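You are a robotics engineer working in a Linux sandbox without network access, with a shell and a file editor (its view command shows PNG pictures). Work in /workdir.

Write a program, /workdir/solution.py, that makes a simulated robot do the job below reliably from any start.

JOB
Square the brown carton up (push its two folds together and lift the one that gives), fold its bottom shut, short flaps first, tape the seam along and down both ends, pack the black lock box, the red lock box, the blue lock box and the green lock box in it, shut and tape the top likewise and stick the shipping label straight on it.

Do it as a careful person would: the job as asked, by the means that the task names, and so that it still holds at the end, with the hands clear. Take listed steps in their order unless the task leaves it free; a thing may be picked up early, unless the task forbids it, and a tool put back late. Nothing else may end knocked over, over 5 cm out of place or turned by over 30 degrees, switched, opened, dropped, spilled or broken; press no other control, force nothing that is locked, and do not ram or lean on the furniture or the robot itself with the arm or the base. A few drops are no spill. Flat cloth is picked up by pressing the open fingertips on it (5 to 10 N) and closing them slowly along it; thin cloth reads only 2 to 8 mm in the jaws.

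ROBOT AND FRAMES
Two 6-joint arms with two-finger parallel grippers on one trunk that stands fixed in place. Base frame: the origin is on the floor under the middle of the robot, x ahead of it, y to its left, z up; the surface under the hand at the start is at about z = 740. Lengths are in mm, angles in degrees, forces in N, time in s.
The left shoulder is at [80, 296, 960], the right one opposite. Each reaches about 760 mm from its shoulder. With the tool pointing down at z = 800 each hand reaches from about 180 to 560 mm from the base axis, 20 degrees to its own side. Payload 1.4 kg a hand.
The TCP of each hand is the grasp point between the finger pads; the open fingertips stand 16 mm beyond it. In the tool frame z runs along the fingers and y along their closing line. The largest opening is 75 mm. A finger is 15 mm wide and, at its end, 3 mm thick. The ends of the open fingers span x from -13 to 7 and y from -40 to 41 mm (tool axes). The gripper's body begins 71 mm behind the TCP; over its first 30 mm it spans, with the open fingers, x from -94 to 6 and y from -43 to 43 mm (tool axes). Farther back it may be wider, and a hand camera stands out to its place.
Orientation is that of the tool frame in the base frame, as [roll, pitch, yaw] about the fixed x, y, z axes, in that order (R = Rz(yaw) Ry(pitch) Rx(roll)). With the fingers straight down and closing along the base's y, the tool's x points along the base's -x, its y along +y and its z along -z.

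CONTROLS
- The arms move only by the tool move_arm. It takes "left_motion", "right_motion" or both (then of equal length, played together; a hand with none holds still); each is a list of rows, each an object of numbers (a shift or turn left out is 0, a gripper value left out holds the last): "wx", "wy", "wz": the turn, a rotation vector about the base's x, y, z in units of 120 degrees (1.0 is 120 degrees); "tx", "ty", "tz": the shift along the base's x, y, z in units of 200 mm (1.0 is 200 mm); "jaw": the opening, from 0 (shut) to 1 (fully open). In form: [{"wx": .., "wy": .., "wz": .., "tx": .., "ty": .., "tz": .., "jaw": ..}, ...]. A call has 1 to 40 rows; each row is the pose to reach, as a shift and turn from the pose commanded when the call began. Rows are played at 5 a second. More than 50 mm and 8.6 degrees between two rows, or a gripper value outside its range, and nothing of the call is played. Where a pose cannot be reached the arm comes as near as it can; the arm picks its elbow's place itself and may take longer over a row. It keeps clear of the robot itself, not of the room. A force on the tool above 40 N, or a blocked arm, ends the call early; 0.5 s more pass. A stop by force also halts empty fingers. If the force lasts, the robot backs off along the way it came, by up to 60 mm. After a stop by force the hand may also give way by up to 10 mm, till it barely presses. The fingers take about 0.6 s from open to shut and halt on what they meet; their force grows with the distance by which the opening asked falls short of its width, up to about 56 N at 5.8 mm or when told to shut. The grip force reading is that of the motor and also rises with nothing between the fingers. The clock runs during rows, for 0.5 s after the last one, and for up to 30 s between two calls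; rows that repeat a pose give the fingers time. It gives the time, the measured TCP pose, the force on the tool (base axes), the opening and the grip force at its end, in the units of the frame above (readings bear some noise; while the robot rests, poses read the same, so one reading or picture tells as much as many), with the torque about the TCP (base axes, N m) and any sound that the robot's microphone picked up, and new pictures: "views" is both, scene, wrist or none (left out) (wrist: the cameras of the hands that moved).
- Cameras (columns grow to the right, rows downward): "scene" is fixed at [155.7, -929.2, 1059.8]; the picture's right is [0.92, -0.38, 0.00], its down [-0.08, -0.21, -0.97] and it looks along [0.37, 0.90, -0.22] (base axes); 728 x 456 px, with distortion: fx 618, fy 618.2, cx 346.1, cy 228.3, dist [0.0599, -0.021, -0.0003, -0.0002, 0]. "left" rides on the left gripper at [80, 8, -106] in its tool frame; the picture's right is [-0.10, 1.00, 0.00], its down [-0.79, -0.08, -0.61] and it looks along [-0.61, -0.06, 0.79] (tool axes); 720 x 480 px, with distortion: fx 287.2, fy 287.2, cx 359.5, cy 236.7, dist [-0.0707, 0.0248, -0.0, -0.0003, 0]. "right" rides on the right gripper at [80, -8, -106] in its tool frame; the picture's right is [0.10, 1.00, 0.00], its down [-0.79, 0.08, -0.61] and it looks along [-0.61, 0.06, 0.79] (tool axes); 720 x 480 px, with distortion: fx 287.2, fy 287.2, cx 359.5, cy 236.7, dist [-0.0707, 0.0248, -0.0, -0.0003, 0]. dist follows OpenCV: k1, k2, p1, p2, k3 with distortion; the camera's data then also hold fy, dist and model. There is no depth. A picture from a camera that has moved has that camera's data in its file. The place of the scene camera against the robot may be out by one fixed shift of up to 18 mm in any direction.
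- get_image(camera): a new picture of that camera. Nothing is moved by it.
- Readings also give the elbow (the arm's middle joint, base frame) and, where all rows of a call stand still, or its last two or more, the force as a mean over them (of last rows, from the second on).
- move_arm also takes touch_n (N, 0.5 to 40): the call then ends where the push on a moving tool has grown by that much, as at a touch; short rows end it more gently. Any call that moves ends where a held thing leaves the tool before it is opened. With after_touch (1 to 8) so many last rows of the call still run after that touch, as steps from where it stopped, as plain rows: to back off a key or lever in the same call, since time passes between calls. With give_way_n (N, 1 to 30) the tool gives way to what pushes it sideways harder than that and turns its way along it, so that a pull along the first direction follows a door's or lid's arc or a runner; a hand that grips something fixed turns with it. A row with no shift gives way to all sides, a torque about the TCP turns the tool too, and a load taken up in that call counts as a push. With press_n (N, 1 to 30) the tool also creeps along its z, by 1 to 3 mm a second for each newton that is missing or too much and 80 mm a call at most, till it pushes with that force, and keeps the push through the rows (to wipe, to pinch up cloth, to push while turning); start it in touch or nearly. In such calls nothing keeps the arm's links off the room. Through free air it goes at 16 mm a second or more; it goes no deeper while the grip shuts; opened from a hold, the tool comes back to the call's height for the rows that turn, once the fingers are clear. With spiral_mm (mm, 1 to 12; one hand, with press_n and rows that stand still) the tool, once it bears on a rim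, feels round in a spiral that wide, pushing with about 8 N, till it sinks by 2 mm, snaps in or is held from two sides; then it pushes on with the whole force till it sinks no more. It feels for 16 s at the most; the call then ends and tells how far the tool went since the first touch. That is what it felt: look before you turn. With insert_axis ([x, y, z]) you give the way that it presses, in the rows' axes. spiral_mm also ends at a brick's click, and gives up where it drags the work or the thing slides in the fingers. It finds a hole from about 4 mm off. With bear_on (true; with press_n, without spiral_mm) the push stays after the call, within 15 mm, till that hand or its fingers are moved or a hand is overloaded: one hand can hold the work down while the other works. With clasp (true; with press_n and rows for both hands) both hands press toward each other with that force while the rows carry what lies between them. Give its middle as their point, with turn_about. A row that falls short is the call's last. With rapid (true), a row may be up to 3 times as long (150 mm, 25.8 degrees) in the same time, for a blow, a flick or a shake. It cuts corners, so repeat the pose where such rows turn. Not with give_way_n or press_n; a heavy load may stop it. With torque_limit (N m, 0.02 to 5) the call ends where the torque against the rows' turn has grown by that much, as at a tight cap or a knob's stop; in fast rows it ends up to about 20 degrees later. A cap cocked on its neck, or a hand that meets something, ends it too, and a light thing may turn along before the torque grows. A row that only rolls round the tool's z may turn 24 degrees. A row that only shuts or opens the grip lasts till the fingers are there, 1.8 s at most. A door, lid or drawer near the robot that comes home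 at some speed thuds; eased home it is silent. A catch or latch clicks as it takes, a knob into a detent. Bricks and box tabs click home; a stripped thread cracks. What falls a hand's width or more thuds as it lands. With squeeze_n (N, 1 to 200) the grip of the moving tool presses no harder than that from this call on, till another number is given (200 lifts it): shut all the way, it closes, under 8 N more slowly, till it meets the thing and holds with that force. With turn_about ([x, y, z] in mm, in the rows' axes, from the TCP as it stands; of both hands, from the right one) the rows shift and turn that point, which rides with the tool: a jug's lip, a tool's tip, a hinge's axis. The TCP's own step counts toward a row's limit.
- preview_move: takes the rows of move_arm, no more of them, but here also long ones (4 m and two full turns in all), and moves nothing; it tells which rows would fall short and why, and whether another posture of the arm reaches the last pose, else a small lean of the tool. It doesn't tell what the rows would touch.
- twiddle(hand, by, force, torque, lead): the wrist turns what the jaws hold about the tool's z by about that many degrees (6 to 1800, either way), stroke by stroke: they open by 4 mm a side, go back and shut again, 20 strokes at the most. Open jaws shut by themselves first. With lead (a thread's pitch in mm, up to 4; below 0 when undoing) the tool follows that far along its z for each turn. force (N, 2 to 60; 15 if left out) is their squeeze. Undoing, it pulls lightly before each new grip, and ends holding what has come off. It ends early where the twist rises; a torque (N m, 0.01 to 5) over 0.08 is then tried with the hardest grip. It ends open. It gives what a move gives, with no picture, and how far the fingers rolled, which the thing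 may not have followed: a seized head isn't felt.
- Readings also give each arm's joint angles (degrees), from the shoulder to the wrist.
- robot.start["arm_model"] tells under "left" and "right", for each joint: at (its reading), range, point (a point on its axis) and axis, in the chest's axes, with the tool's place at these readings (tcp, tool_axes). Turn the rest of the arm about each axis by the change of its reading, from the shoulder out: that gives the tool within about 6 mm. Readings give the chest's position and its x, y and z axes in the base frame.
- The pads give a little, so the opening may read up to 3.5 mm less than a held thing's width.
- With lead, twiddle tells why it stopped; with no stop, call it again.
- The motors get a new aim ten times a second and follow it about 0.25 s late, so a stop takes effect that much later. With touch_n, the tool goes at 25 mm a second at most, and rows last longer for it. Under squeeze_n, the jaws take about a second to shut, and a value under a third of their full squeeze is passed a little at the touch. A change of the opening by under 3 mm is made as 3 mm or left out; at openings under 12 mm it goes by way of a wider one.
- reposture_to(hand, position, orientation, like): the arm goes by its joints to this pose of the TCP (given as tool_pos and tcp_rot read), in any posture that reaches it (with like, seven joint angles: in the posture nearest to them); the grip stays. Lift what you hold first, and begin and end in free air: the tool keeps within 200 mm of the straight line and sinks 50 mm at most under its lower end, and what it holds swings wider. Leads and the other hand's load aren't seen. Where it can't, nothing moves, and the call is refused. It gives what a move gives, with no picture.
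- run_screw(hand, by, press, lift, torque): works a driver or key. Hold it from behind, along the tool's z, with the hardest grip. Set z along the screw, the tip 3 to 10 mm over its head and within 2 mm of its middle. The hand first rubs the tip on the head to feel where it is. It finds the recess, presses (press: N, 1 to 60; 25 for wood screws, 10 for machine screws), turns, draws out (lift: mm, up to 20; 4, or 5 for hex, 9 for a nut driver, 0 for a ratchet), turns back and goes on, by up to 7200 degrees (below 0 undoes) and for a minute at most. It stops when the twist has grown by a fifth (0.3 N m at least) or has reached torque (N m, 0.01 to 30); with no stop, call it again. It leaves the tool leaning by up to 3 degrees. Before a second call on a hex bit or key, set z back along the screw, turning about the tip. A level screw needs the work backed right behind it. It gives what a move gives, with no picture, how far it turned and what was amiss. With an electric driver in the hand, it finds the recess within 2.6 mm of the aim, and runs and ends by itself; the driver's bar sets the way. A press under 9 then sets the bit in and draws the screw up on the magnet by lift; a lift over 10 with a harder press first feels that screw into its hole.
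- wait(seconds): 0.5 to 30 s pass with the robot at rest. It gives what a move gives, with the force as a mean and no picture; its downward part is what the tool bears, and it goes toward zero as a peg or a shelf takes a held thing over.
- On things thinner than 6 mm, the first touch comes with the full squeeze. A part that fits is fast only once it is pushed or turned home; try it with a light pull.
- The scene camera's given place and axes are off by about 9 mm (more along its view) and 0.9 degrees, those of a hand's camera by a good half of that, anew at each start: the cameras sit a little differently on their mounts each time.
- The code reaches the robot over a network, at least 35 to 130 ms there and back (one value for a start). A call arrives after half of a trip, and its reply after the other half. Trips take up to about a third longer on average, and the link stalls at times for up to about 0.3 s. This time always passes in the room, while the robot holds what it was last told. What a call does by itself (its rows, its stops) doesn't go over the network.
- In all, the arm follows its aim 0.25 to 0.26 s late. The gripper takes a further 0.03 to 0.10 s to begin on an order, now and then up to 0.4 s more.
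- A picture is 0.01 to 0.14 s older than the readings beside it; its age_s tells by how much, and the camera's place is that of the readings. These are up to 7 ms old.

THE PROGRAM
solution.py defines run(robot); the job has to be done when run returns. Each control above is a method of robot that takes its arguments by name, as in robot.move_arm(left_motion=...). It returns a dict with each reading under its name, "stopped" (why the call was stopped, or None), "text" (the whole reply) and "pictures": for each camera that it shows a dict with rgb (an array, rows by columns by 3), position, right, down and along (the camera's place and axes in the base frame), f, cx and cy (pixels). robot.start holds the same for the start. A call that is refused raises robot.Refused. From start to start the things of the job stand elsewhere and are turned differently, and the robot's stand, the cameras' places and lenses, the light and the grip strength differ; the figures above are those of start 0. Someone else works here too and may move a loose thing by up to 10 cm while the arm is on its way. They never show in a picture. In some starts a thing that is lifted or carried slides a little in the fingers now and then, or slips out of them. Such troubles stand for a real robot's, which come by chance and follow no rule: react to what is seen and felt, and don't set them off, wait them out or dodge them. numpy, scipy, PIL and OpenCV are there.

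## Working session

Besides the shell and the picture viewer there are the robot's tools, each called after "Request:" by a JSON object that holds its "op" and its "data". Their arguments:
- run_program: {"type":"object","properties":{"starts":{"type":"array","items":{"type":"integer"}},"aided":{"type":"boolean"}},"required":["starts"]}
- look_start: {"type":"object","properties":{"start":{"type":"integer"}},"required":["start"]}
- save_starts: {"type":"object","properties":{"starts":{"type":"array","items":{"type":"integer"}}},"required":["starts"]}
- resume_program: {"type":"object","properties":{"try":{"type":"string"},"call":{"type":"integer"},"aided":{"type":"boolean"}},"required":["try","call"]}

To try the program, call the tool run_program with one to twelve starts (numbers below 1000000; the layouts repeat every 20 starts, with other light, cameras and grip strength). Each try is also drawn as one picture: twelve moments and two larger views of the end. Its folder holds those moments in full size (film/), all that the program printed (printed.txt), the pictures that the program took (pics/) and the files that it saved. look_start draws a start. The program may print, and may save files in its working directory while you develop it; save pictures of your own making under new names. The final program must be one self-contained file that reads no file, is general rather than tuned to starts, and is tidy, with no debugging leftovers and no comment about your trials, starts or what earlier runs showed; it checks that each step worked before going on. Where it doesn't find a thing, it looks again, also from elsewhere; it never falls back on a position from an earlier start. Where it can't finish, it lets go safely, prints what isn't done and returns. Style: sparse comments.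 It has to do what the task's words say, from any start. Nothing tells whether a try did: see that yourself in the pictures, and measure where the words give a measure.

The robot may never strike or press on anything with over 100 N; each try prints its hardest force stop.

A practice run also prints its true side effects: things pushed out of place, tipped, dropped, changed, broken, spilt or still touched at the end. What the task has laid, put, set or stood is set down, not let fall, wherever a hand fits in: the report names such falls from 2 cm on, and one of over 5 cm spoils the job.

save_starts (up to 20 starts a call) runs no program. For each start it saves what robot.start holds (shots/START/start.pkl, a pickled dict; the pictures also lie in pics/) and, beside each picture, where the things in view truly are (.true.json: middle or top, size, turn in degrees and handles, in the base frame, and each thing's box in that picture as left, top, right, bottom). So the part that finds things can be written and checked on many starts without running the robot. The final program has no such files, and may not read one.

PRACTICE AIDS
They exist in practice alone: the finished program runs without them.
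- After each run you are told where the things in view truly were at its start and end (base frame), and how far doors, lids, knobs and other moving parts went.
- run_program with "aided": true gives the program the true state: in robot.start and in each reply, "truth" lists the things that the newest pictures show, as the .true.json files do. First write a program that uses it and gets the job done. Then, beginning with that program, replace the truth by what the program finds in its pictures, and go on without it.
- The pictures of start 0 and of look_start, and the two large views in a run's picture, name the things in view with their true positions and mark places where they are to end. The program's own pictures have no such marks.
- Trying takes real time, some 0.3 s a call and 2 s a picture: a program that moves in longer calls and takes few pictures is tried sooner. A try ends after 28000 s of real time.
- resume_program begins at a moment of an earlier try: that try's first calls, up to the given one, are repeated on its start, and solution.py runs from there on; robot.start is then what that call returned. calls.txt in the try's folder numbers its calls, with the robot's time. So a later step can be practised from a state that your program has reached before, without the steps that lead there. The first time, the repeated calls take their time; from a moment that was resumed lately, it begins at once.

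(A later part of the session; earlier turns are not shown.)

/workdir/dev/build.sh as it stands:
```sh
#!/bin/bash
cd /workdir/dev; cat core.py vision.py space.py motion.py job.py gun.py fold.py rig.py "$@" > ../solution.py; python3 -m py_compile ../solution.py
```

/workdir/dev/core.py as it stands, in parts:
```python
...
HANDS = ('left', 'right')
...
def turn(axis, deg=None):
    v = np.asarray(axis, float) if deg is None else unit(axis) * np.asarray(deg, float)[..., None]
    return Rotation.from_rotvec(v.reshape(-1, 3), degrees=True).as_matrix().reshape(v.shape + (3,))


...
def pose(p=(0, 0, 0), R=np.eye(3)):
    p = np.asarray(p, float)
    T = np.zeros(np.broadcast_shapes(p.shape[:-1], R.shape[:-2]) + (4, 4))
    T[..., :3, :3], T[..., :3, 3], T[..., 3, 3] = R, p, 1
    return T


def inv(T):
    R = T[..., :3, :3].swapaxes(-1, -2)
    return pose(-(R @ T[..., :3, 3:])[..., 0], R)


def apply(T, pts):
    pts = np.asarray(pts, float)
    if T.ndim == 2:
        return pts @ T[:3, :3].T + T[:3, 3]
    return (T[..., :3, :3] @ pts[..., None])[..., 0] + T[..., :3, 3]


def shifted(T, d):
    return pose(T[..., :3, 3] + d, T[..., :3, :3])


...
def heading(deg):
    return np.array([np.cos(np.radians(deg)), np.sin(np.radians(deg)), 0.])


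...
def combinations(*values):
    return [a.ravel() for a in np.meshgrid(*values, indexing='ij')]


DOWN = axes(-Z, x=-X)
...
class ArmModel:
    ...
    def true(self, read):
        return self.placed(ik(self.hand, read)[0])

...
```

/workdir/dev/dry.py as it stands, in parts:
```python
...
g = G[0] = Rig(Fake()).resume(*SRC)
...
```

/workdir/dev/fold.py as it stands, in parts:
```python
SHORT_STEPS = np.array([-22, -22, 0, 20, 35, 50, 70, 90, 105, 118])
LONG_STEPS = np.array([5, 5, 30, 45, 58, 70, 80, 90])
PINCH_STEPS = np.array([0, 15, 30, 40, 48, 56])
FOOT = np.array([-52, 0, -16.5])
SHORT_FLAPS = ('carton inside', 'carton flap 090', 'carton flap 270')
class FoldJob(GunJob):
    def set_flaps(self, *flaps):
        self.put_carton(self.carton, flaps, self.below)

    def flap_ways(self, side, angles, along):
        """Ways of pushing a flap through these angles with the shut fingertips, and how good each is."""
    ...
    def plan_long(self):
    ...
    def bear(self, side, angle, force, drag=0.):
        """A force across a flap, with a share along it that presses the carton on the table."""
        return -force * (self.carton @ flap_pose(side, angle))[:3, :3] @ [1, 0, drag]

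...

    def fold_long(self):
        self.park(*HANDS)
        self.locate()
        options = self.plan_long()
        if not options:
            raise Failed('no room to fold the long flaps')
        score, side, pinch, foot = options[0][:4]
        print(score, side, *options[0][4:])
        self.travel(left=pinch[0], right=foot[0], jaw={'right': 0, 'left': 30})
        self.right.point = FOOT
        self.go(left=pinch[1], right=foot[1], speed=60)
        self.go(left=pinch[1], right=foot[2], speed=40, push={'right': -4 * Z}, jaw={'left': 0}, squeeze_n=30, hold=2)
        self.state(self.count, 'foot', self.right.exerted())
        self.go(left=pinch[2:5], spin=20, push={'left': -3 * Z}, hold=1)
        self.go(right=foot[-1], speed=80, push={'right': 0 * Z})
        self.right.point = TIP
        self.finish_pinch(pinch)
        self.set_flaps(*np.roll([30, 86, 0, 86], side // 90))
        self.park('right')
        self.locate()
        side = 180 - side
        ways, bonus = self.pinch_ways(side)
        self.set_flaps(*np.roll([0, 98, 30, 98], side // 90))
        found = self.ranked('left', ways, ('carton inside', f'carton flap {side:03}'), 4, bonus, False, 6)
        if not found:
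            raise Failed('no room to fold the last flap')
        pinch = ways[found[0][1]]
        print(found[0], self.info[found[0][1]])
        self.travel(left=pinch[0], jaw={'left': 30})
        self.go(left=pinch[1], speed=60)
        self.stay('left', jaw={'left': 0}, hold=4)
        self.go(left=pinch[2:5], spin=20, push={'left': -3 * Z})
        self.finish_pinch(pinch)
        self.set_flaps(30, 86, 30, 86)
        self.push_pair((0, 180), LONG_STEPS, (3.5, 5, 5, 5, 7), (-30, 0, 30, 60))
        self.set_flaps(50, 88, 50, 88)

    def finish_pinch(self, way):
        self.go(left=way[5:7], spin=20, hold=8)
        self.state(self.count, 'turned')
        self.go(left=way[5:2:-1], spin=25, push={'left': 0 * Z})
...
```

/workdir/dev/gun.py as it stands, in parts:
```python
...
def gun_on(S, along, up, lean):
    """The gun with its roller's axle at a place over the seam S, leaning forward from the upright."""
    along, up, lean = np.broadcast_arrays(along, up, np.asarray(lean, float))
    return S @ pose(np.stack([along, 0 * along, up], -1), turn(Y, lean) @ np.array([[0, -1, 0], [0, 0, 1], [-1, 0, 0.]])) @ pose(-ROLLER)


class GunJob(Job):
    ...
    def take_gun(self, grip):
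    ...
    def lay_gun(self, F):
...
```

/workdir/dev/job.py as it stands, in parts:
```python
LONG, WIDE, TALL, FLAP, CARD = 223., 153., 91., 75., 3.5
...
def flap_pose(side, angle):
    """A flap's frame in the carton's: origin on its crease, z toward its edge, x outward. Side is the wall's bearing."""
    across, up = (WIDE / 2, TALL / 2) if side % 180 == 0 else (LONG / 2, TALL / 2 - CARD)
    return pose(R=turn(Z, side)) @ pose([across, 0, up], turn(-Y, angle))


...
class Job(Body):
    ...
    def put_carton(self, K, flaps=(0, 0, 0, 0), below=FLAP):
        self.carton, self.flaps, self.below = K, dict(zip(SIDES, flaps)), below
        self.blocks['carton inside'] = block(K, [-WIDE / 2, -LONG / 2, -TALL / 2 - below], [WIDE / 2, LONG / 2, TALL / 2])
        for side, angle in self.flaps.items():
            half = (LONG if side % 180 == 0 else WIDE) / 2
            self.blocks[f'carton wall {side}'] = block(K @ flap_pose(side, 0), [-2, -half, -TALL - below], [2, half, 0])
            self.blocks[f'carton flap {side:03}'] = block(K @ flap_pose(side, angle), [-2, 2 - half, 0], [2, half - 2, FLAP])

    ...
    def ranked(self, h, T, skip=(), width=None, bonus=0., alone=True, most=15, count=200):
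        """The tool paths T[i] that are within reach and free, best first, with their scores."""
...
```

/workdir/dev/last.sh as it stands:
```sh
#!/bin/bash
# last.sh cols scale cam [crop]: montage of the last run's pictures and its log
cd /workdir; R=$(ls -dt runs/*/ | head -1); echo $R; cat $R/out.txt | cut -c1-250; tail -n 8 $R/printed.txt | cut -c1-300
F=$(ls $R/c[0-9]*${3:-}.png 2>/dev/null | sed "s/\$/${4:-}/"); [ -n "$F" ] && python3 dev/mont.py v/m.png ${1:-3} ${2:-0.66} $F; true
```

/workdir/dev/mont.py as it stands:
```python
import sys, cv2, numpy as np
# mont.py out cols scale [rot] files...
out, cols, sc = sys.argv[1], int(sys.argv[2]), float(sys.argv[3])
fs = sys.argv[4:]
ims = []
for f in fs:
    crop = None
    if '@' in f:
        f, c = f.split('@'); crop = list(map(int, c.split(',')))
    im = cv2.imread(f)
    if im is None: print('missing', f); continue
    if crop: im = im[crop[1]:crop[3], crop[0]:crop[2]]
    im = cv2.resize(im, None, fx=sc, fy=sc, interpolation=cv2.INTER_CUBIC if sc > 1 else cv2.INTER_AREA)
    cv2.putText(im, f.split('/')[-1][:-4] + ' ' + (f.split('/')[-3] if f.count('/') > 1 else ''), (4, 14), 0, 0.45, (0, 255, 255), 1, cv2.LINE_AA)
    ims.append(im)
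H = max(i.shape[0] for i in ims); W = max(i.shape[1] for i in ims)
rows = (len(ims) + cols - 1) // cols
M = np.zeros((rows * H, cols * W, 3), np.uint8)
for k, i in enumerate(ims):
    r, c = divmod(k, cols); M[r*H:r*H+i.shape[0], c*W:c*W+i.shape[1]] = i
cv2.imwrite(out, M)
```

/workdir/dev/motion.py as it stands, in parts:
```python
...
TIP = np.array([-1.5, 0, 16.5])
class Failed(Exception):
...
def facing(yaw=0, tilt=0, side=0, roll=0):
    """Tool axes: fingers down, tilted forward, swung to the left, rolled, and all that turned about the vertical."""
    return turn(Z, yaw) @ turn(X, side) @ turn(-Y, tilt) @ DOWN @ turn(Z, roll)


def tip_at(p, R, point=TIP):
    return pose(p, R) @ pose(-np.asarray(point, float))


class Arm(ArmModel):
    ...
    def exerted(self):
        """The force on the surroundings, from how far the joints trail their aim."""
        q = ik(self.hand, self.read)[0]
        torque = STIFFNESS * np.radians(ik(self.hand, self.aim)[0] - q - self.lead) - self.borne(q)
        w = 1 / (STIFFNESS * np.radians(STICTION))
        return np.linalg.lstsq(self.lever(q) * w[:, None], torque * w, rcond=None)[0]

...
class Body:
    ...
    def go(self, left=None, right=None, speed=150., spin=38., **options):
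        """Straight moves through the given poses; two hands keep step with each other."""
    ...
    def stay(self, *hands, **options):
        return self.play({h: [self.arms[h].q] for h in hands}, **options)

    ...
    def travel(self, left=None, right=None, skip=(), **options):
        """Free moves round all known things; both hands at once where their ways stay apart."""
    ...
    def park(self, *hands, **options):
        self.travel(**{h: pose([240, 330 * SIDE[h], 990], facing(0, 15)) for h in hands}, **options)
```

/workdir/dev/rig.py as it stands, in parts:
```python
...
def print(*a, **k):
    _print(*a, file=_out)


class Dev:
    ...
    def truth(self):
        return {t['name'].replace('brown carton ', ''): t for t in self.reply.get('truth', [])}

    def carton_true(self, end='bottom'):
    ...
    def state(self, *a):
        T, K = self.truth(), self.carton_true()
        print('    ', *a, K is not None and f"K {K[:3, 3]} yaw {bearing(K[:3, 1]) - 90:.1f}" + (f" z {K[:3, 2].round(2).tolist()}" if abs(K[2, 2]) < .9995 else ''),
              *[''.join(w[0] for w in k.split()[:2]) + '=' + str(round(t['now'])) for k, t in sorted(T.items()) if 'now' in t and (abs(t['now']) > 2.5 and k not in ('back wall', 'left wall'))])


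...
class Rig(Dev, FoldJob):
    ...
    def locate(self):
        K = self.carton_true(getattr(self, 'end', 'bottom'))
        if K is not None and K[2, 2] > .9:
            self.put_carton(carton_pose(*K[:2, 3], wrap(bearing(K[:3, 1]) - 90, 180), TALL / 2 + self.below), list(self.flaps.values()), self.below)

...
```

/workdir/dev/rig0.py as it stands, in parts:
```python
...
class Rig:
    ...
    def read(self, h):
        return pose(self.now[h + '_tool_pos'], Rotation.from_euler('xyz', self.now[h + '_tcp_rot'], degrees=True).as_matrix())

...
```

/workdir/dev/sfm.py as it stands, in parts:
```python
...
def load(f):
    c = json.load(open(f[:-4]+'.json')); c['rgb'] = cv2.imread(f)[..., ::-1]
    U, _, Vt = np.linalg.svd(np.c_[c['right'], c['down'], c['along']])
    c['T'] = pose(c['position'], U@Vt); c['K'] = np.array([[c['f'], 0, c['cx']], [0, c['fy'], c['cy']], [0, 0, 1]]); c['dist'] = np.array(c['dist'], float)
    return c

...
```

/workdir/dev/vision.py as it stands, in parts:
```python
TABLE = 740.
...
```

```bash
cd /workdir && python3 -c "
import json
for c in ['scene','left','right']:
    for t in json.load(open(f'shots/0/pics/000_{c}.true.json'))['things']:
        if c=='scene' or 'goal' in t['name']: print({k:v for k,v in t.items() if k!='box'})
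"; cat dev/vision.py
```

```text
{'name': 'brown carton', 'centre': [415.0, -91.0, 742.0], 'size': [220.0, 91.0, 4.0], 'yaw': -110.0, 'tilt': 0, 'foot_top_z': [740.0, 743.0]}
{'name': 'black lock box', 'centre': [336.0, 121.0, 758.0], 'size': [95.0, 56.0, 36.0], 'yaw': -149.0, 'tilt': 0, 'foot_top_z': [740.0, 776.0]}
{'name': 'brown carton inside', 'top': [378.0, -78.0, 818.0], 'size': [208.0, 138.0], 'yaw': -110.0}
{'name': 'red lock box', 'centre': [314.0, 288.0, 758.0], 'size': [95.0, 56.0, 36.0], 'yaw': 158.0, 'tilt': 0, 'foot_top_z': [740.0, 776.0]}
{'name': 'blue lock box', 'centre': [522.0, 112.0, 758.0], 'size': [95.0, 56.0, 36.0], 'yaw': 165.0, 'tilt': 0, 'foot_top_z': [740.0, 776.0]}
{'name': 'green lock box', 'centre': [478.0, 234.0, 758.0], 'size': [95.0, 56.0, 36.0], 'yaw': -9.0, 'tilt': 0, 'foot_top_z': [740.0, 776.0]}
{'name': 'shipping label', 'centre': [679.0, 115.0, 815.0], 'size': [76.0, 114.0, 0.0], 'yaw': -83.0, 'tilt': 0, 'foot_top_z': [814.0, 816.0]}
{'name': 'brown carton front bottom flap', 'centre': [336.0, -63.0, 742.0], 'handles': [[320.0, -20.0, 742.0]], 'moves': 'turns', 'axis': [0.34, 0.94, 0.0], 'pivot': [372.0, -76.0, 742.0], 'now': 0.0, 'shut_open': [90.0, 0.0]}
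{'name': 'brown carton left bottom flap', 'centre': [352.0, -31.0, 748.0], 'handles': [[316.0, -44.0, 749.0]], 'moves': 'turns', 'axis': [-0.34, -0.94, 0.03], 'pivot': [388.0, -44.0, 748.0], 'now': 0.0, 'shut_open': [90.0, 0.0]}
{'name': 'brown carton back bottom flap', 'centre': [286.0, -204.0, 751.0], 'handles': [[246.0, -228.0, 751.0]], 'moves': 'turns', 'axis': [-0.34, -0.94, 0.0], 'pivot': [322.0, -217.0, 751.0], 'now': 0.0, 'shut_open': [90.0, 0.0]}
{'name': 'brown carton left wall', 'centre': [427.0, -58.0, 748.0], 'moves': 'turns', 'axis': [-0.94, 0.34, 0.0], 'pivot': [402.0, -129.0, 749.0], 'now': 2.0, 'shut_open': [90.0, 0.0]}
{'name': 'brown carton back wall', 'centre': [365.0, -232.0, 751.0], 'moves': 'turns', 'axis': [-0.94, 0.34, 0.0], 'pivot': [328.0, -336.0, 749.0], 'now': 178.0, 'shut_open': [90.0, 0.0]}
{'name': 'brown carton right bottom flap', 'centre': [278.0, -239.0, 744.0], 'handles': [[258.0, -206.0, 744.0]], 'moves': 'turns', 'axis': [0.34, 0.94, -0.03], 'pivot': [314.0, -251.0, 744.0], 'now': -0.0, 'shut_open': [90.0, 0.0]}
{'name': 'brown carton right wall', 'centre': [353.0, -266.0, 744.0], 'moves': 'turns', 'axis': [-0.94, 0.34, 0.0], 'pivot': [378.0, -195.0, 743.0], 'now': 2.0, 'shut_open': [90.0, 0.0]}
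{'name': 'brown carton left top flap', 'centre': [502.0, -85.0, 748.0], 'handles': [[530.0, -95.0, 748.0]], 'moves': 'turns', 'axis': [0.34, 0.94, -0.03], 'pivot': [467.0, -72.0, 748.0], 'now': 0.0, 'shut_open': [90.0, 0.0]}
{'name': 'brown carton front top flap', 'centre': [494.0, -120.0, 742.0], 'handles': [[522.0, -130.0, 742.0]], 'moves': 'turns', 'axis': [-0.34, -0.94, 0.0], 'pivot': [458.0, -107.0, 742.0], 'now': 0.0, 'shut_open': [90.0, 0.0]}


TABLE = 740.


def finger_hulls(width):
    out = []
    for s in (1, -1):
        y = s * width / 2
        out.append(np.array([[x, y + s * t, z] for x, t, z in (
            (5, 0, 17), (-8, 0, 17), (5, 3, 17), (-8, 3, 17), (8, 0, -66), (8, 29, -66), (-60, 0, -60), (-60, 29, -60))]))
    return out


class View:
    """One picture with its camera's pose in the base frame."""

    def __init__(self, pic, hand=None, read=None, width=75.):
        U, _, Vt = np.linalg.svd(np.c_[pic['right'], pic['down'], pic['along']])
        self.told = pose(pic['position'], U @ Vt)
        self.T = self.told
        self.rgb = np.ascontiguousarray(pic['rgb'][..., :3])
        self.f = np.array([pic['f'], pic.get('fy', pic['f'])])
        self.c = np.array([pic['cx'], pic['cy']])
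        self.dist = np.array(pic.get('dist', [0] * 5), float)
        self.hand, self.read = hand, read
        self.free = np.full(self.rgb.shape[:2], 255, np.uint8)
        if hand:
            self.hide(read, finger_hulls(width), 7)
            self.free[355:] = 0

    def hide(self, T, hulls, margin=0):
        for pts in hulls:
            P = apply(T, pts)
            a = np.linspace(0, 1, 9)[:, None, None, None]
            u = self.project((P[:, None] * a + P[None] * (1 - a)).reshape(-1, 3))
            u = u[u[:, 0] > -5e3]
            if len(u) > 2:
                hull = cv2.convexHull(u.astype(np.int32))
                cv2.fillConvexPoly(self.free, hull, 0)
                if margin:
                    cv2.polylines(self.free, [hull], True, 0, 2 * margin)

    def project(self, P):
        Q = (np.asarray(P, float) - self.T[:3, 3]) @ self.T[:3, :3]
        x = Q[..., :2] / np.maximum(Q[..., 2:], 1)
        r2 = (x * x).sum(-1, keepdims=True)
        k = self.dist
        u = x * (1 + r2 * (k[0] + r2 * k[1])) * self.f + self.c
        u[(r2[..., 0] > (5 if self.hand else 1.3)) | (Q[..., 2] < 10)] = -1e4
        return u

    def rays(self, u):
        K = np.array([[self.f[0], 0, self.c[0]], [0, self.f[1], self.c[1]], [0, 0, 1]])
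        x = cv2.undistortPointsIter(np.asarray(u, float).reshape(-1, 1, 2), K, self.dist, None, None, (3, 30, 1e-6))[:, 0]
        return np.c_[x, np.ones(len(x))] @ self.T[:3, :3].T

    def on_level(self, u, z):
        d = self.rays(u)
        return self.T[:3, 3] + d * (z - self.T[2, 3]) / np.minimum(d[:, 2:], -1e-3)

    def sample(self, P, image=None):
        u = self.project(P).astype(np.float32)
        shape = u.shape[:-1]
        u = u.reshape(-1, shape[-1], 2)
        val = cv2.remap(self.rgb if image is None else image, u, None, cv2.INTER_LINEAR)
        return val.reshape(shape + val.shape[2:]), cv2.remap(self.free, u, None, cv2.INTER_NEAREST).reshape(shape) > 0


def level_grid(z, step, lo=(50, -700), hi=(950, 560)):
    x, y = np.meshgrid(np.arange(lo[0], hi[0], step), np.arange(hi[1], lo[1], -step))
    return np.dstack([x, y, np.full(x.shape, z)]).astype(float)


def features(view, grid, sift):
    grey, seen = view.sample(grid, cv2.cvtColor(view.rgb, cv2.COLOR_RGB2GRAY))
    grey = (255 * (grey / 255.) ** .7).astype(np.uint8)
    keys, desc = sift.detectAndCompute(grey, cv2.erode(seen.astype(np.uint8), np.ones((11, 11))))
    if len(keys) < 10:
        return None
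    pt = np.array([k.pt for k in keys]) - .25
    P = grid[0, 0] + pt[:, :1] * (grid[0, 1] - grid[0, 0]) + pt[:, 1:] * (grid[1, 0] - grid[0, 0])
    Q = apply(inv(view.T), P)
    return P, Q[:, :2] / Q[:, 2:], desc


def feature_tracks(views):
    grid, sift, matcher = level_grid(765, 1.), cv2.SIFT_create(1200, contrastThreshold=.015), cv2.BFMatcher()
    found = [features(v, grid, sift) for v in views]
    group = {}
    for i, a in enumerate(found):
        for j, b in enumerate(found[:i]):
            if a is None or b is None:
                continue
            pairs = np.array([(m.queryIdx, m.trainIdx) for m, n in matcher.knnMatch(a[2], b[2], 2)
                              if m.distance < .72 * n.distance], int).reshape(-1, 2)
            pairs = pairs[np.linalg.norm(a[0][pairs[:, 0]] - b[0][pairs[:, 1]], axis=1) < 160]
            if len(pairs) < 12:
                continue
            good = cv2.findEssentialMat(a[1][pairs[:, 0]], b[1][pairs[:, 1]], np.eye(3), cv2.RANSAC, .999, .003)[1]
            if good is None or good.sum() < 10:
                continue
            for m, n in pairs[good.ravel() > 0]:
                both = group.get((i, m), {(i, m)}) | group.get((j, n), {(j, n)})
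                if len({k for k, _ in both}) == len(both):
                    group.update({k: both for k in both})
    tracks = [sorted(t) for k, t in group.items() if k == min(t) and len(t) >= 3]
    cam = np.array([i for t in tracks for i, _ in t], int)
    point = np.array([n for n, t in enumerate(tracks) for _ in t], int)
    seen = np.array([found[i][1][k] for t in tracks for i, k in t])
    return cam, point, seen, np.array([np.mean([found[i][0][k] for i, k in t], 0) for t in tracks])


def known_levels(P, usable):
    """Heights of the points that lie on the box tops or the label, NaN for the others."""
    levels = np.array([TABLE + 36, TABLE + 75.3])
    slopes = np.radians(np.arange(-2.4, 2.5, .2))
    best = (-1, None)
    for a in slopes:
        for b in slopes:
            z = P[:, 2] - a * (P[:, 0] - 450) - b * (P[:, 1] - 100)
            off = np.abs(z[None, :, None] - np.arange(-20, 20, .7)[:, None, None] - levels)
            score = (np.exp(-off.min(2) ** 2 / 3) * usable).sum(1)
            if score.max() > best[0]:
                best = (score.max(), off[score.argmax()])
    return np.where(usable & (best[1].min(1) < 2.5), levels[best[1].argmin(1)], np.nan)


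def calibrate(views, arms):
    """Bundle adjustment of the hand pictures, with the cameras tied to the arm models."""
    cam, point, seen, P = feature_tracks(views)
    if len(P) < 60:
        return None
    n, m, k = len(views), len(P), len(ArmModel.MEAN)
    slack = np.zeros((n, 6))
    spread = np.r_[ArmModel.SPREAD, ArmModel.SPREAD, np.tile([.12] * 3 + [.6] * 3, n)]
    level = np.full(m, np.nan)
    M, G, drift = np.c_[np.zeros((6 * n, 2 * k)), np.eye(6 * n)], np.zeros((n, 3, 2 * k + 6 * n)), np.zeros((n, 3))
    share = np.array([[v.hand == h for v in views] for h in HANDS], float)
    share /= share.sum(1, keepdims=True)
    for it in range(40):
        for i, v in enumerate(views):
            arm = arms[v.hand]
            T, tip = arm.camera(v.read, v.told), arm.true(v.read)[:3, 3]
            drift[i] = tip - v.read[:3, 3]
            for j in range(k if it % 10 == 0 else 0):
                arm.par[j] += .01
                B, column = arm.camera(v.read, v.told), HANDS.index(v.hand) * k + j
                G[i, :, column] = 100 * (arm.true(v.read)[:3, 3] - tip)
                arm.par[j] -= .01
                M[6 * i:6 * i + 6, column] = 100 * np.r_[rotvec(B[:3, :3] @ T[:3, :3].T), B[:3, 3] - T[:3, 3]]
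            v.T = pose(T[:3, 3] + slack[i, 3:], turn(slack[i, :3]) @ T[:3, :3])
        T = np.array([v.T for v in views])[cam]
        D = P[point] - T[:, :3, 3]
        Q = np.einsum('nij,ni->nj', T[:, :3, :3], D)
        Q[:, 2] = np.maximum(Q[:, 2], 30)
        r = 287 * (Q[:, :2] / Q[:, 2:] - seen)
        w = 6 / (1 + (r * r).sum(1) / max(.5, 25 * .8 ** it) ** 2)
        Jq = np.zeros((len(r), 2, 3))
        Jq[:, 0, 0] = Jq[:, 1, 1] = 287 / Q[:, 2]
        Jq[:, :, 2] = -287 * Q[:, :2] / Q[:, 2:] ** 2
        Jp = Jq @ T[:, :3, :3].transpose(0, 2, 1)
        Jc = np.concatenate([np.radians(np.cross(Jp, D[:, None])), -Jp], 2)
        Wc, Wp = (w[:, None, None] * J.transpose(0, 2, 1) for J in (Jc, Jp))
        U, V, W = np.zeros((n, 6, n, 6)), np.tile(np.eye(3) * 1e-4, (m, 1, 1)), np.zeros((n, 6, m, 3))
        gc, gp = np.zeros((n, 6)), np.zeros((m, 3))
        np.add.at(U, (cam, slice(None), cam), Wc @ Jc)
        np.add.at(V, point, Wp @ Jp)
        W[cam, :, point] = Wc @ Jp
        np.add.at(gc, cam, (Wc @ r[..., None])[..., 0])
        np.add.at(gp, point, (Wp @ r[..., None])[..., 0])
        sound = np.bincount(point, np.linalg.norm(r, axis=1) < 1.2, m) >= 3
        if it == 26:
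            level = known_levels(P, sound)
        dz = np.nan_to_num(P[:, 2] - level)
        wz = np.isfinite(level) / (1 + dz ** 2 / max(1, 15 * .6 ** (it - 26)) ** 2)
        V[:, 2, 2] += wz
        gp[:, 2] += wz * dz
        V, W = np.linalg.inv(V), W.reshape(6 * n, m, 3)
        WV = np.einsum('apj,pjk->apk', W, V).reshape(6 * n, -1)
        W = W.reshape(6 * n, -1)
        H = M.T @ (U.reshape(6 * n, -1) - WV @ W.T) @ M + np.diag(spread ** -2)
        mean = np.einsum('hn,nij->hij', share, G).reshape(6, -1) / 5
        H += mean.T @ mean
        off = np.concatenate([arms[h].par - ArmModel.MEAN for h in HANDS] + [slack.ravel()])
        step = -np.linalg.solve(H, M.T @ (gc.ravel() - WV @ gp.ravel()) + off / spread ** 2 + mean.T @ (share @ drift).ravel() / 5)
        P = P - np.einsum('pjk,pk->pj', V, gp + (W.T @ M @ step).reshape(m, 3))
        for i, h in enumerate(HANDS):
            arms[h].par += step[i * k:i * k + k]
        slack += step[2 * k:].reshape(n, 6)
    good = np.linalg.norm(r, axis=1) < 1.2
    return {'points': P[sound], 'levelled': np.isfinite(level).sum(), 'per view': np.bincount(cam, good, n), 'fit': good.mean(),
            'doubt': np.sqrt(np.diag(np.linalg.inv(H)))[:2 * k].reshape(2, k), 'slack': slack}
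```

```bash
cd /workdir && cp dev/fold.py dev/fold_old.py && python3 - <<'E'
s=open('dev/fold.py').read()
i=s.index('    def fold_long(self):')
s=s[:i]+'''    def fold_long(self):
        self.park(*HANDS)
        self.locate()
        options = self.plan_long()
        if not options:
            raise Failed('no room to fold the long flaps')
        score, side, pinch, foot = options[0][:4]
        print(score, side, *options[0][4:])
        self.travel(left=pinch[0], right=foot[0], jaw={'right': 0, 'left': 30})
        self.right.point = FOOT
        self.go(left=pinch[1], right=foot[1], speed=60)
        self.go(left=pinch[1], right=foot[2], speed=40, push={'right': -4 * Z}, jaw={'left': 0}, squeeze_n=30, hold=2)
        self.state(self.count, 'foot', self.right.exerted())
        self.go(left=pinch[2:5], spin=20, push={'left': -3 * Z}, hold=1)
        self.go(right=foot[-1], speed=80, push={'right': 0 * Z})
        self.right.point = TIP
        self.go(left=pinch[5:7], spin=20)
        self.state(self.count, 'turned')
        other = 180 - side
        self.set_flaps(*np.roll([PINCH_STEPS[-1], 88, 0, 88], side // 90))
        ways, bonus = zip(*[self.flap_ways(other, LONG_STEPS, along * (1 - other / 90)) for along in (-45, -20, 5)])
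        ways, bonus = np.concatenate(ways), np.concatenate([b + 2 * k for k, b in enumerate(bonus)])
        found = self.ranked('right', ways, SHORT_FLAPS + (f'carton flap {other:03}', f'carton wall {other}'), 0, bonus, False, 8, 60)
        if not found:
            raise Failed('no room to fold the last flap')
        way = ways[found[0][1]]
        print(found[0], self.info[found[0][1] % len(self.info)], found[0][1] // len(self.info))
        self.travel(right=shifted(way[0], 20 * Z))
        self.go(right=way[:2], speed=80)
        self.go(right=way[2], speed=40)
        for k in range(3, len(way)):
            force = self.bear(other, LONG_STEPS[k], 6)
            self.go(left=self.left.goal, right=way[k], speed=45, push={'right': force, 'left': -force * [1, 1, 0] - 2 * Z}, hold=1)
            self.state(self.count, LONG_STEPS[k], self.left.exerted(), self.right.exerted())
        self.go(left=pinch[5:2:-1], spin=25, push={'left': 0 * Z})
        self.stay('left', jaw={'left': 26}, hold=2)
        self.go(left=pinch[7], speed=60)
        self.state(self.count, 'let go')
        self.set_flaps(*np.roll([28, 90, 90, 90], side // 90))
        self.hold_shut(side)
        self.go(right=shifted(way[-1], 60 * Z), push={'right': 0 * Z})
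        self.state(self.count, 'held', self.left.exerted())

    def hold_shut(self, side, angles=np.array([10, 10, 28, 45, 60, 75, 90]), width=40):
        """The left hand presses the last flap down and holds both, a finger on either side of the seam."""
        self.locate()
        tilt, way_round, y = combinations(np.arange(0, 56, 5), [90, -90], [60, 75, 90])
        R = self.carton[:3, :3] @ turn(-X, tilt) @ turn(Z, way_round) @ DOWN
        tips = apply(self.carton @ flap_pose(side, angles), [3.5, 0, 55]) - (width / 2 + 1.5) * self.carton[:3, :3] @ heading(side)
        tips[0, 2] += 45
        ways = tip_at(tips + y[:, None, None] * self.carton[:3, 1], R[:, None], [0, 0, 15])
        found = self.ranked('left', ways, ('carton inside', 'carton flap', 'carton wall'), width, -np.abs(tilt - 30) / 10 + y / 30, False)
        if not found:
            raise Failed('no room to hold the flaps shut')
        i = found[0][1]
        print(found[0], tilt[i], way_round[i], y[i])
        self.travel(left=ways[i, 0], jaw={'left': width})
        self.go(left=ways[i, 1:3], speed=60)
        for k, force in enumerate((3.5, 6, 6.5), 3):
            self.go(left=ways[i, k], speed=45, push={'left': self.bear(side, angles[k], force)})
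            self.state(self.count, self.left.exerted())
        self.go(left=ways[i, -1], speed=30, push={'left': -15 * Z}, hold=2, views='scene')
        self.set_flaps(90, 90, 90, 90)
'''
s=s.replace("LONG_STEPS = np.array([5, 5, 30, 45, 58, 70, 80, 90])","LONG_STEPS = np.array([-15, -15, 0, 15, 30, 45, 60, 75, 90])")
open('dev/fold.py','w').write(s)
E
cat > dev/e24.py <<'E'


SRC = ('042_start0', None)


def main(g):
    g.quiet = True
    g.put_carton(g.carton_true(), (0, 70, 0, 70))
    g.fold_long()
    g.take_gun(pose([-66, -19, 24], facing(0, 0)))
    g.lay_gun(pose([400, -490, TABLE], turn(Z, 60)))
    g.take_gun(pose([-47, -19, 24], facing(0, 25, 0, 180)))
    g.state(g.count, 'gun', g.truth().get('blue tape gun'), g.right.now @ inv(g.grip))
E
dev/build.sh e24.py && time python3 dev/dry.py 46
```

```text
resumed 46 135.7
44.781366719725646 0 [ 1 80 80 90] [-10 -90 -10 -10]
(18.166666666666668, 4289) [ 30.    0.  240.    0.5] 2
(17.0, 53) 40 -90 90
 [   0.9    0.5    0.  -490. ]
 [  -0.     0.     1.   775. ]
 [   0.     0.     0.     1. ]] K [ 403.  -120.8  861.3] yaw 25.8 lb=68 rb=69 rw=88
 [  -0.     0.     1.   775. ]
 [   0.     0.     0.     1. ]] K [ 403.  -120.8  861.3] yaw 25.8 lb=68 rb=69 rw=88
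real	0m6.619s
user	0m6.127s
sys	0m0.267s
```

Request:
{"op": "resume_program", "data": {"try": "042_start0", "call": 46, "aided": true}}

```text
start 0: the program ran to its end; ended at 210 s after 39 calls; force stops 0; side effects: ct carton back bottom is still touched; ct carton front bottom is still touched; ct gun is still touched; picture: runs/046_start0/film.png
truly, at the start (base frame, mm): brown carton middle [415.0, -91.0, 742.0], turned -110.0 degrees; black lock box middle [336.0, 121.0, 758.0], turned -149.0 degrees; brown carton inside top [378.0, -78.0, 818.0], turned -110.0 degrees; red lock box middle [314.0, 288.0, 758.0], turned 158.0 degrees; blue lock box middle [522.0, 112.0, 758.0], turned 165.0 degrees; green lock box middle [478.0, 234.0, 758.0], turned -9.0 degrees; shipping label middle [679.0, 115.0, 815.0], turned -83.0 degrees; brown carton front bottom flap middle [336.0, -63.0, 742.0], turned to 0.0 degrees (shut 90.0, open 0.0); brown carton left bottom flap middle [352.0, -31.0, 748.0], turned to 0.0 degrees (shut 90.0, open 0.0); brown carton back bottom flap middle [286.0, -204.0, 751.0], turned to 0.0 degrees (shut 90.0, open 0.0); brown carton left wall middle [427.0, -58.0, 748.0], turned to 2.0 degrees (shut 90.0, open 0.0); brown carton back wall middle [365.0, -232.0, 751.0], turned to 178.0 degrees (shut 90.0, open 0.0); brown carton right bottom flap middle [278.0, -239.0, 744.0], turned to -0.0 degrees (shut 90.0, open 0.0); brown carton right wall middle [353.0, -266.0, 744.0], turned to 2.0 degrees (shut 90.0, open 0.0); brown carton left top flap middle [502.0, -85.0, 748.0], turned to 0.0 degrees (shut 90.0, open 0.0); brown carton front top flap middle [494.0, -120.0, 742.0], turned to 0.0 degrees (shut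 90.0, open 0.0)
truly, at the end (base frame, mm): brown carton middle [342.0, -155.0, 861.0], turned -60.0 degrees; black lock box middle [336.0, 121.0, 758.0], turned -149.0 degrees; brown carton inside top [409.0, -117.0, 901.0], turned -60.0 degrees; red lock box middle [314.0, 288.0, 758.0], turned 158.0 degrees; blue lock box middle [522.0, 112.0, 758.0], turned 165.0 degrees; shipping label middle [679.0, 115.0, 815.0], turned -83.0 degrees; brown carton left bottom flap middle [373.0, -54.0, 903.0], turned to 90.0 degrees (shut 90.0, open 0.0); brown carton left wall middle [354.0, -21.0, 861.0], turned to 89.2 degrees (shut 90.0, open 0.0); blue tape gun middle [396.0, -482.0, 802.0], turned 60.0 degrees; brown carton back bottom flap middle [443.0, -100.0, 907.0], turned to 89.8 degrees (shut 90.0, open 0.0); brown carton front bottom flap middle [375.0, -136.0, 907.0], turned to 90.3 degrees (shut 90.0, open 0.0); brown carton left top flap middle [354.0, -21.0, 781.0], turned to 0.0 degrees (shut 90.0, open 0.0); brown carton back wall middle [477.0, -81.0, 861.0], turned to 90.8 degrees (shut 90.0, open 0.0); brown carton right bottom flap middle [446.0, -182.0, 903.0], turned to 90.0 degrees (shut 90.0, open 0.0); brown carton back top flap middle [477.0, -81.0, 778.0], turned to -0.9 degrees (shut 90.0, open 0.0); brown carton front top flap middle [343.0, -154.0, 778.0], turned to 1.9 degrees (shut 90.0, open 0.0)
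truly, parts that move: brown carton front bottom flap turns from 90 (shut) to 0 (open) degrees: 0 at the start, -2.2 to 90.3 on the way, 90.3 at the end; brown carton left bottom flap turns from 90 (shut) to 0 (open) degrees: 0 at the start, 0 to 99.8 on the way, 90 at the end; brown carton back bottom flap turns from 90 (shut) to 0 (open) degrees: 0 at the start, -0.1 to 89.8 on the way, 89.8 at the end; brown carton left wall turns from 90 (shut) to 0 (open) degrees: 2 at the start, 2 to 89.6 on the way, 89.2 at the end; brown carton back wall turns from 90 (shut) to 0 (open) degrees: 178 at the start, 90.4 to 178 on the way, 90.8 at the end; brown carton right bottom flap turns from 90 (shut) to 0 (open) degrees: -0 at the start, -0 to 94.5 on the way, 90 at the end; brown carton right wall turns from 90 (shut) to 0 (open) degrees: 2 at the start, 2 to 89.6 on the way, 89.1 at the end; brown carton left top flap turns from 90 (shut) to 0 (open) degrees: 0 at the start, 0 to 0 on the way, 0 at the end
```

```bash
cd /workdir && dev/last.sh 1 1 _scene
```

```text
runs/046_start0/
resumed 46 135.7
44.810277366341566 0 [ 1 80 80 90] [-10 -90   0 -20]
     50 foot [-0.4 -0.7 -3.5] K [ 401.3 -122.1  861.5] yaw 25.4 lb=100 rb=94 rw=88
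     53 turned K [ 400.5 -120.8  861.6] yaw 25.4 bb=55 lb=86 rb=88 rw=89
(18.166666666666668, 4289) [ 30.    0.  240.    0.5] 2
     57 15 [-4.6 -3.6 -2.5] [3.8 1.3 1.9] K [ 405.5 -118.8  861.6] yaw 27.7 bb=56 fb=14 lb=87 rb=88 rw=89
     58 30 [-4.4 -3.5 -2.5] [ 4.7  2.2 -2.2] K [ 407.9 -117.   861.3] yaw 28.5 bb=56 fb=22 lb=87 rb=88 rw=89
     59 45 [-2.9 -3.8 -2.7] [ 4.1  2.  -4.2] K [ 409.  -116.5  861.3] yaw 28.7 bb=56 fb=39 lb=87 rb=88 rw=89
     60 60 [-1.7 -3.4 -2.8] [ 3.9  2.3 -8. ] K [ 409.4 -116.5  861.3] yaw 28.9 bb=56 fb=49 lb=88 rb=88 rw=89
     61 75 [-1.  -2.8 -2.8] [  3.6   3.1 -14.1] K [ 413.7 -113.5  861.3] yaw 29.5 bb=56 bt=5 fb=50 ft=-4 lb=87 rb=88 rw=89
     62 90 [ 0.1 -2.3 -2.8] [  3.    3.7 -20.3] K [ 415.7 -112.   861.2] yaw 29.9 bb=56 bt=6 fb=51 ft=-6 lb=87 rb=88 rw=90
     65 let go K [ 412.4 -117.2  861.3] yaw 28.8 bb=30 fb=87 lb=90 rb=89 rw=88
(16.5, 59) 45 -90 90
     68 [-2.1 -1.3 -2.6] K [ 410.9 -118.1  861.3] yaw 28.9 bb=49 fb=88 lb=90 rb=90 rw=88
     69 [-3.1 -1.6 -5.2] K [ 409.9 -118.5  861.3] yaw 29.0 bb=60 fb=88 lb=90 rb=90 rw=88
     70 [-2.  -1.5 -6.6] K [ 409.9 -118.5  861.3] yaw 29.0 bb=75 fb=88 lb=90 rb=90 rw=88
     72 held [  0.7  -2.4 -17.3] K [ 409.3 -118.   861.3] yaw 29.3 bb=90 fb=90 lb=90 rb=90 rw=89
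     85 gun {'name': 'blue tape gun', 'centre': [396.0, -482.0, 802.0], 'size': [307.0, 125.0, 58.0], 'yaw': 60.0, 'tilt': 1, 'foot_top_z': [771.0, 834.0], 'handles': [[364.0, -571.0, 801.0]]} [[   0.5   -0.9    0.   399.9]
 [   0.9    0.5   -0.  -487.4]
 [   0.     0.     1.   772.2]
 [   0.     0.     0.     1. ]] K [ 409.2 -118.1  861.3] yaw 29.2 bb=90 fb=90 lb=90 rb=90
```

View /workdir/runs/046_start0/film.png

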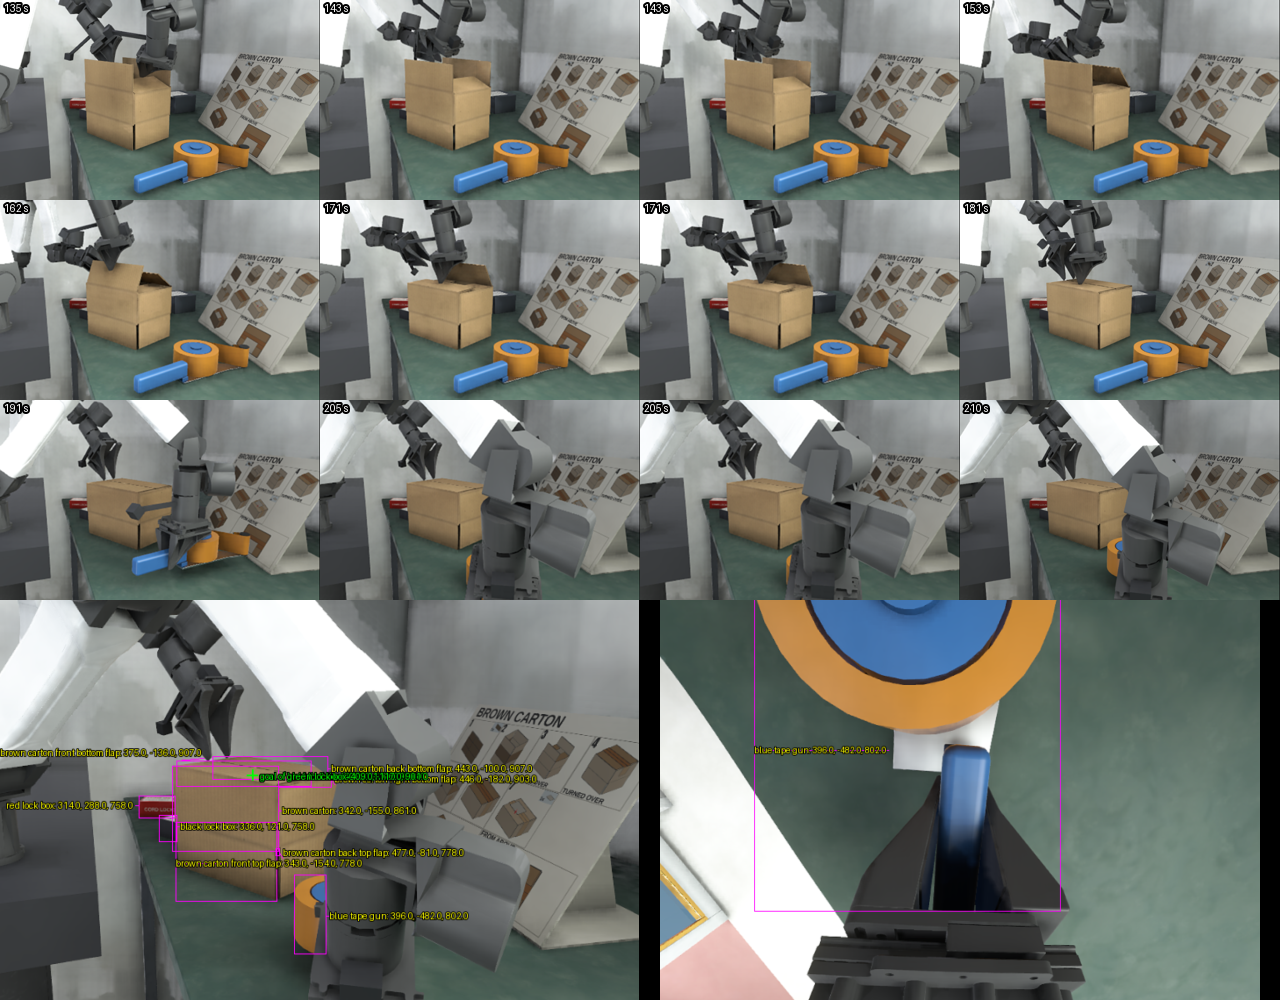

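```bash
cd /workdir && cat > dev/e25.py <<'E'


SRC = ('046_start0', None)


def main(g):
    g.quiet = True
    g.locate()
    S = g.carton @ pose((TALL / 2 + 2) * Z, turn(Z, 90))
    def st(*a):
        g.state(*a, g.right.exerted() @ S[:3, :3], apply(inv(S), g.right.tip), g.left.exerted() @ S[:3, :3], sorted(k for k in g.truth() if 'tape' in k and 'gun' not in k))
    at = lambda s, z, lean: gun_on(S, s, z, lean) @ g.grip
    def mv(s, z, lean, push, pic=None, speed=30):
        g.go(right=at(s, z, lean), left=g.left.goal, speed=speed, spin=15, hold=1, push={'right': S[:3, :3] @ push}, views=pic); st(g.count, s, z, lean)
    g.travel(right=at(-160, -50, 0))
    mv(-135, -55, 0, [0, 0, 0], 'both')
    mv(-125, -55, 0, [0, 0, 0])
    mv(-125, -55, 0, [4, 0, 0], 'both')
    mv(-125, -40, 0, [4, 0, 0])
    mv(-125, -20, 0, [4, 0, 0], 'both')
    mv(-125, 0, 0, [4, 0, 0])
    mv(-121.5, 8.5, 2, [3, 0, -3])
    mv(-113, 12, 5, [0, 0, -5], 'both')
    mv(-90, 12, 7, [0, 0, -5])
    mv(-60, 12, 10, [0, 0, -5], 'both')
E
dev/build.sh e25.py && time python3 dev/dry.py 85
```

```text
resumed 85 209.9
     95 -90 12 7 [-0.  -0.  -5.3] [-90.   -1.4  13.7] [  0.2  -0.1 -16.2] [] K [ 409.2 -118.1  861.3] yaw 29.2 bb=90 fb=90 lb=90 rb=90
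     96 -60 12 10 [ 0.  -0.  -5.3] [-60.5  -1.5  13.8] [  0.2  -0.1 -16.2] [] K [ 409.2 -118.1  861.3] yaw 29.2 bb=90 fb=90 lb=90 rb=90
real	0m2.057s
user	0m2.045s
sys	0m0.160s
```

Request:
{"op": "resume_program", "data": {"try": "046_start0", "call": 85, "aided": true}}

```text
start 0: the program ran to its end; ended at 232 s after 11 calls; force stops 0; side effects: ct carton back bottom is still touched; ct carton front bottom is still touched; ct gun is still touched; picture: runs/047_start0/film.png
truly, at the start (base frame, mm): brown carton middle [415.0, -91.0, 742.0], turned -110.0 degrees; black lock box middle [336.0, 121.0, 758.0], turned -149.0 degrees; brown carton inside top [378.0, -78.0, 818.0], turned -110.0 degrees; red lock box middle [314.0, 288.0, 758.0], turned 158.0 degrees; blue lock box middle [522.0, 112.0, 758.0], turned 165.0 degrees; green lock box middle [478.0, 234.0, 758.0], turned -9.0 degrees; shipping label middle [679.0, 115.0, 815.0], turned -83.0 degrees; brown carton front bottom flap middle [336.0, -63.0, 742.0], turned to 0.0 degrees (shut 90.0, open 0.0); brown carton left bottom flap middle [352.0, -31.0, 748.0], turned to 0.0 degrees (shut 90.0, open 0.0); brown carton back bottom flap middle [286.0, -204.0, 751.0], turned to 0.0 degrees (shut 90.0, open 0.0); brown carton left wall middle [427.0, -58.0, 748.0], turned to 2.0 degrees (shut 90.0, open 0.0); brown carton back wall middle [365.0, -232.0, 751.0], turned to 178.0 degrees (shut 90.0, open 0.0); brown carton right bottom flap middle [278.0, -239.0, 744.0], turned to -0.0 degrees (shut 90.0, open 0.0); brown carton right wall middle [353.0, -266.0, 744.0], turned to 2.0 degrees (shut 90.0, open 0.0); brown carton left top flap middle [502.0, -85.0, 748.0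], turned to 0.0 degrees (shut 90.0, open 0.0); brown carton front top flap middle [494.0, -120.0, 742.0], turned to 0.0 degrees (shut 90.0, open 0.0)
truly, at the end (base frame, mm): brown carton middle [341.0, -154.0, 862.0], turned -61.0 degrees; black lock box middle [336.0, 121.0, 758.0], turned -149.0 degrees; brown carton inside top [408.0, -117.0, 902.0], turned -61.0 degrees; red lock box middle [314.0, 288.0, 758.0], turned 158.0 degrees; blue lock box middle [522.0, 112.0, 758.0], turned 165.0 degrees; green lock box middle [478.0, 234.0, 758.0], turned -9.0 degrees; shipping label middle [679.0, 115.0, 815.0], turned -83.0 degrees; brown carton left bottom flap middle [372.0, -53.0, 903.0], turned to 90.0 degrees (shut 90.0, open 0.0); brown carton left wall middle [354.0, -20.0, 861.0], turned to 89.3 degrees (shut 90.0, open 0.0); blue tape gun middle [455.0, -240.0, 1048.0], turned -80.0 degrees; brown carton back bottom flap middle [442.0, -99.0, 908.0], turned to 90.1 degrees (shut 90.0, open 0.0); brown carton front bottom flap middle [374.0, -135.0, 908.0], turned to 90.3 degrees (shut 90.0, open 0.0); brown carton left top flap middle [354.0, -20.0, 781.0], turned to 0.0 degrees (shut 90.0, open 0.0); brown carton back wall middle [476.0, -80.0, 862.0], turned to 90.7 degrees (shut 90.0, open 0.0); brown carton right bottom flap middle [445.0, -181.0, 905.0], turned to 90.0 degrees (shut 90.0, open 0.0); brown carton back top flap middle [477.0, -81.0, 778.0], turned to -1.0 degrees (shut 90.0, open 0.0)
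truly, parts that move: brown carton front bottom flap turns from 90 (shut) to 0 (open) degrees: 0 at the start, -2.2 to 90.3 on the way, 90.3 at the end; brown carton left bottom flap turns from 90 (shut) to 0 (open) degrees: 0 at the start, 0 to 99.8 on the way, 90 at the end; brown carton back bottom flap turns from 90 (shut) to 0 (open) degrees: 0 at the start, -0.1 to 90.1 on the way, 90.1 at the end; brown carton left wall turns from 90 (shut) to 0 (open) degrees: 2 at the start, 2 to 89.6 on the way, 89.3 at the end; brown carton back wall turns from 90 (shut) to 0 (open) degrees: 178 at the start, 90.4 to 178 on the way, 90.7 at the end; brown carton right bottom flap turns from 90 (shut) to 0 (open) degrees: -0 at the start, -0 to 94.5 on the way, 90 at the end; brown carton right wall turns from 90 (shut) to 0 (open) degrees: 2 at the start, 2 to 89.6 on the way, 89.3 at the end; brown carton left top flap turns from 90 (shut) to 0 (open) degrees: 0 at the start, 0 to 0 on the way, 0 at the end
```

```bash
cd /workdir && dev/last.sh 3 0.62
```

```text
runs/047_start0/
resumed 85 209.9
     87 -135 -55 0 [-0.3  0.2  0.4] [-130.1    2.4  -58.2] [ -2.1   0.5 -17.3] [] K [ 409.2 -118.   861.3] yaw 29.3 bb=90 fb=90 lb=90 rb=90 rw=89
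     88 -125 -55 0 [ 0.2 -0.8 -1.1] [-127.2    2.2  -56.9] [ -2.3   0.5 -17.5] [] K [ 409.2 -118.   861.3] yaw 29.3 bb=90 fb=90 lb=90 rb=90 rw=89
     89 -125 -55 0 [ 4.5 -0.2 -0.1] [-131.1    1.   -57.1] [ -2.2   0.5 -17.4] [] K [ 409.2 -118.   861.3] yaw 29.3 bb=90 fb=90 lb=90 rb=90 rw=89
     90 -125 -40 0 [4.4 0.5 1.1] [-130.7    2.   -44.2] [ -2.2   0.5 -17.3] [] K [ 409.2 -118.   861.4] yaw 29.3 bb=90 fb=90 lb=90 rb=90 rw=89
#91 t=223.4 (48) | l [370.3 -34.3 912.2] err [0.5 5.7 3. ] F [  0.6  -2.1 -17.3] w 40.0 | r [ 471.3 -233.1  881.9] err [ 1.2 -6.  -6.1] F [-3.   3.3  2. ] w 21.8 heard: rip
     91 -125 -20 0 [4.3 1.  2. ] [-130.7    1.9  -26.1] [ -2.2   0.5 -17.3] [] K [ 409.  -118.1  861.3] yaw 29.3 bb=90 fb=90 lb=90 rb=90
#92 t=225.1 (53) | l [370.3 -34.3 912.1] err [0.5 5.6 2.9] F [  0.6  -2.1 -17.3] w 40.0 | r [ 471.1 -233.4  903. ] err [ 0.9 -6.3 -5. ] F [-2.7  3.5  1.5] w 21.8 heard: rip
     92 -125 0 0 [4.4 0.6 1.5] [-130.9    2.3   -5. ] [ -2.1   0.5 -17.3] [] K [ 408.9 -118.   861.4] yaw 29.3 bb=90 fb=90 lb=90 rb=90
     93 -121.5 8.5 2 [ 3.7  0.  -0.2] [-129.3   11.    -5.9] [ -2.1   0.5 -17.4] [] K [ 408.9 -118.2  861.3] yaw 29.2 bb=90 fb=90 lb=90 rb=90
     94 -113 12 5 [1.4 0.4 0.4] [-125.2   22.2  -14.3] [ -2.1   0.5 -17.3] [] K [ 408.9 -118.2  861.2] yaw 29.3 bb=90 fb=90 lb=90 rb=90
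     95 -90 12 7 [ 3.  -0.3 -0.7] [-124.4   23.4  -10.3] [ -2.1   0.5 -17.3] [] K [ 408.9 -118.2  861.2] yaw 29.3 bb=90 fb=90 lb=90 rb=90
     96 -60 12 10 [5.9 0.2 0.4] [-121.7   26.8   -4.8] [ -2.1   0.5 -17.1] [] K [ 408.5 -117.4  862.2] yaw 29.0 bb=90 fb=90 lb=90 rb=90
```

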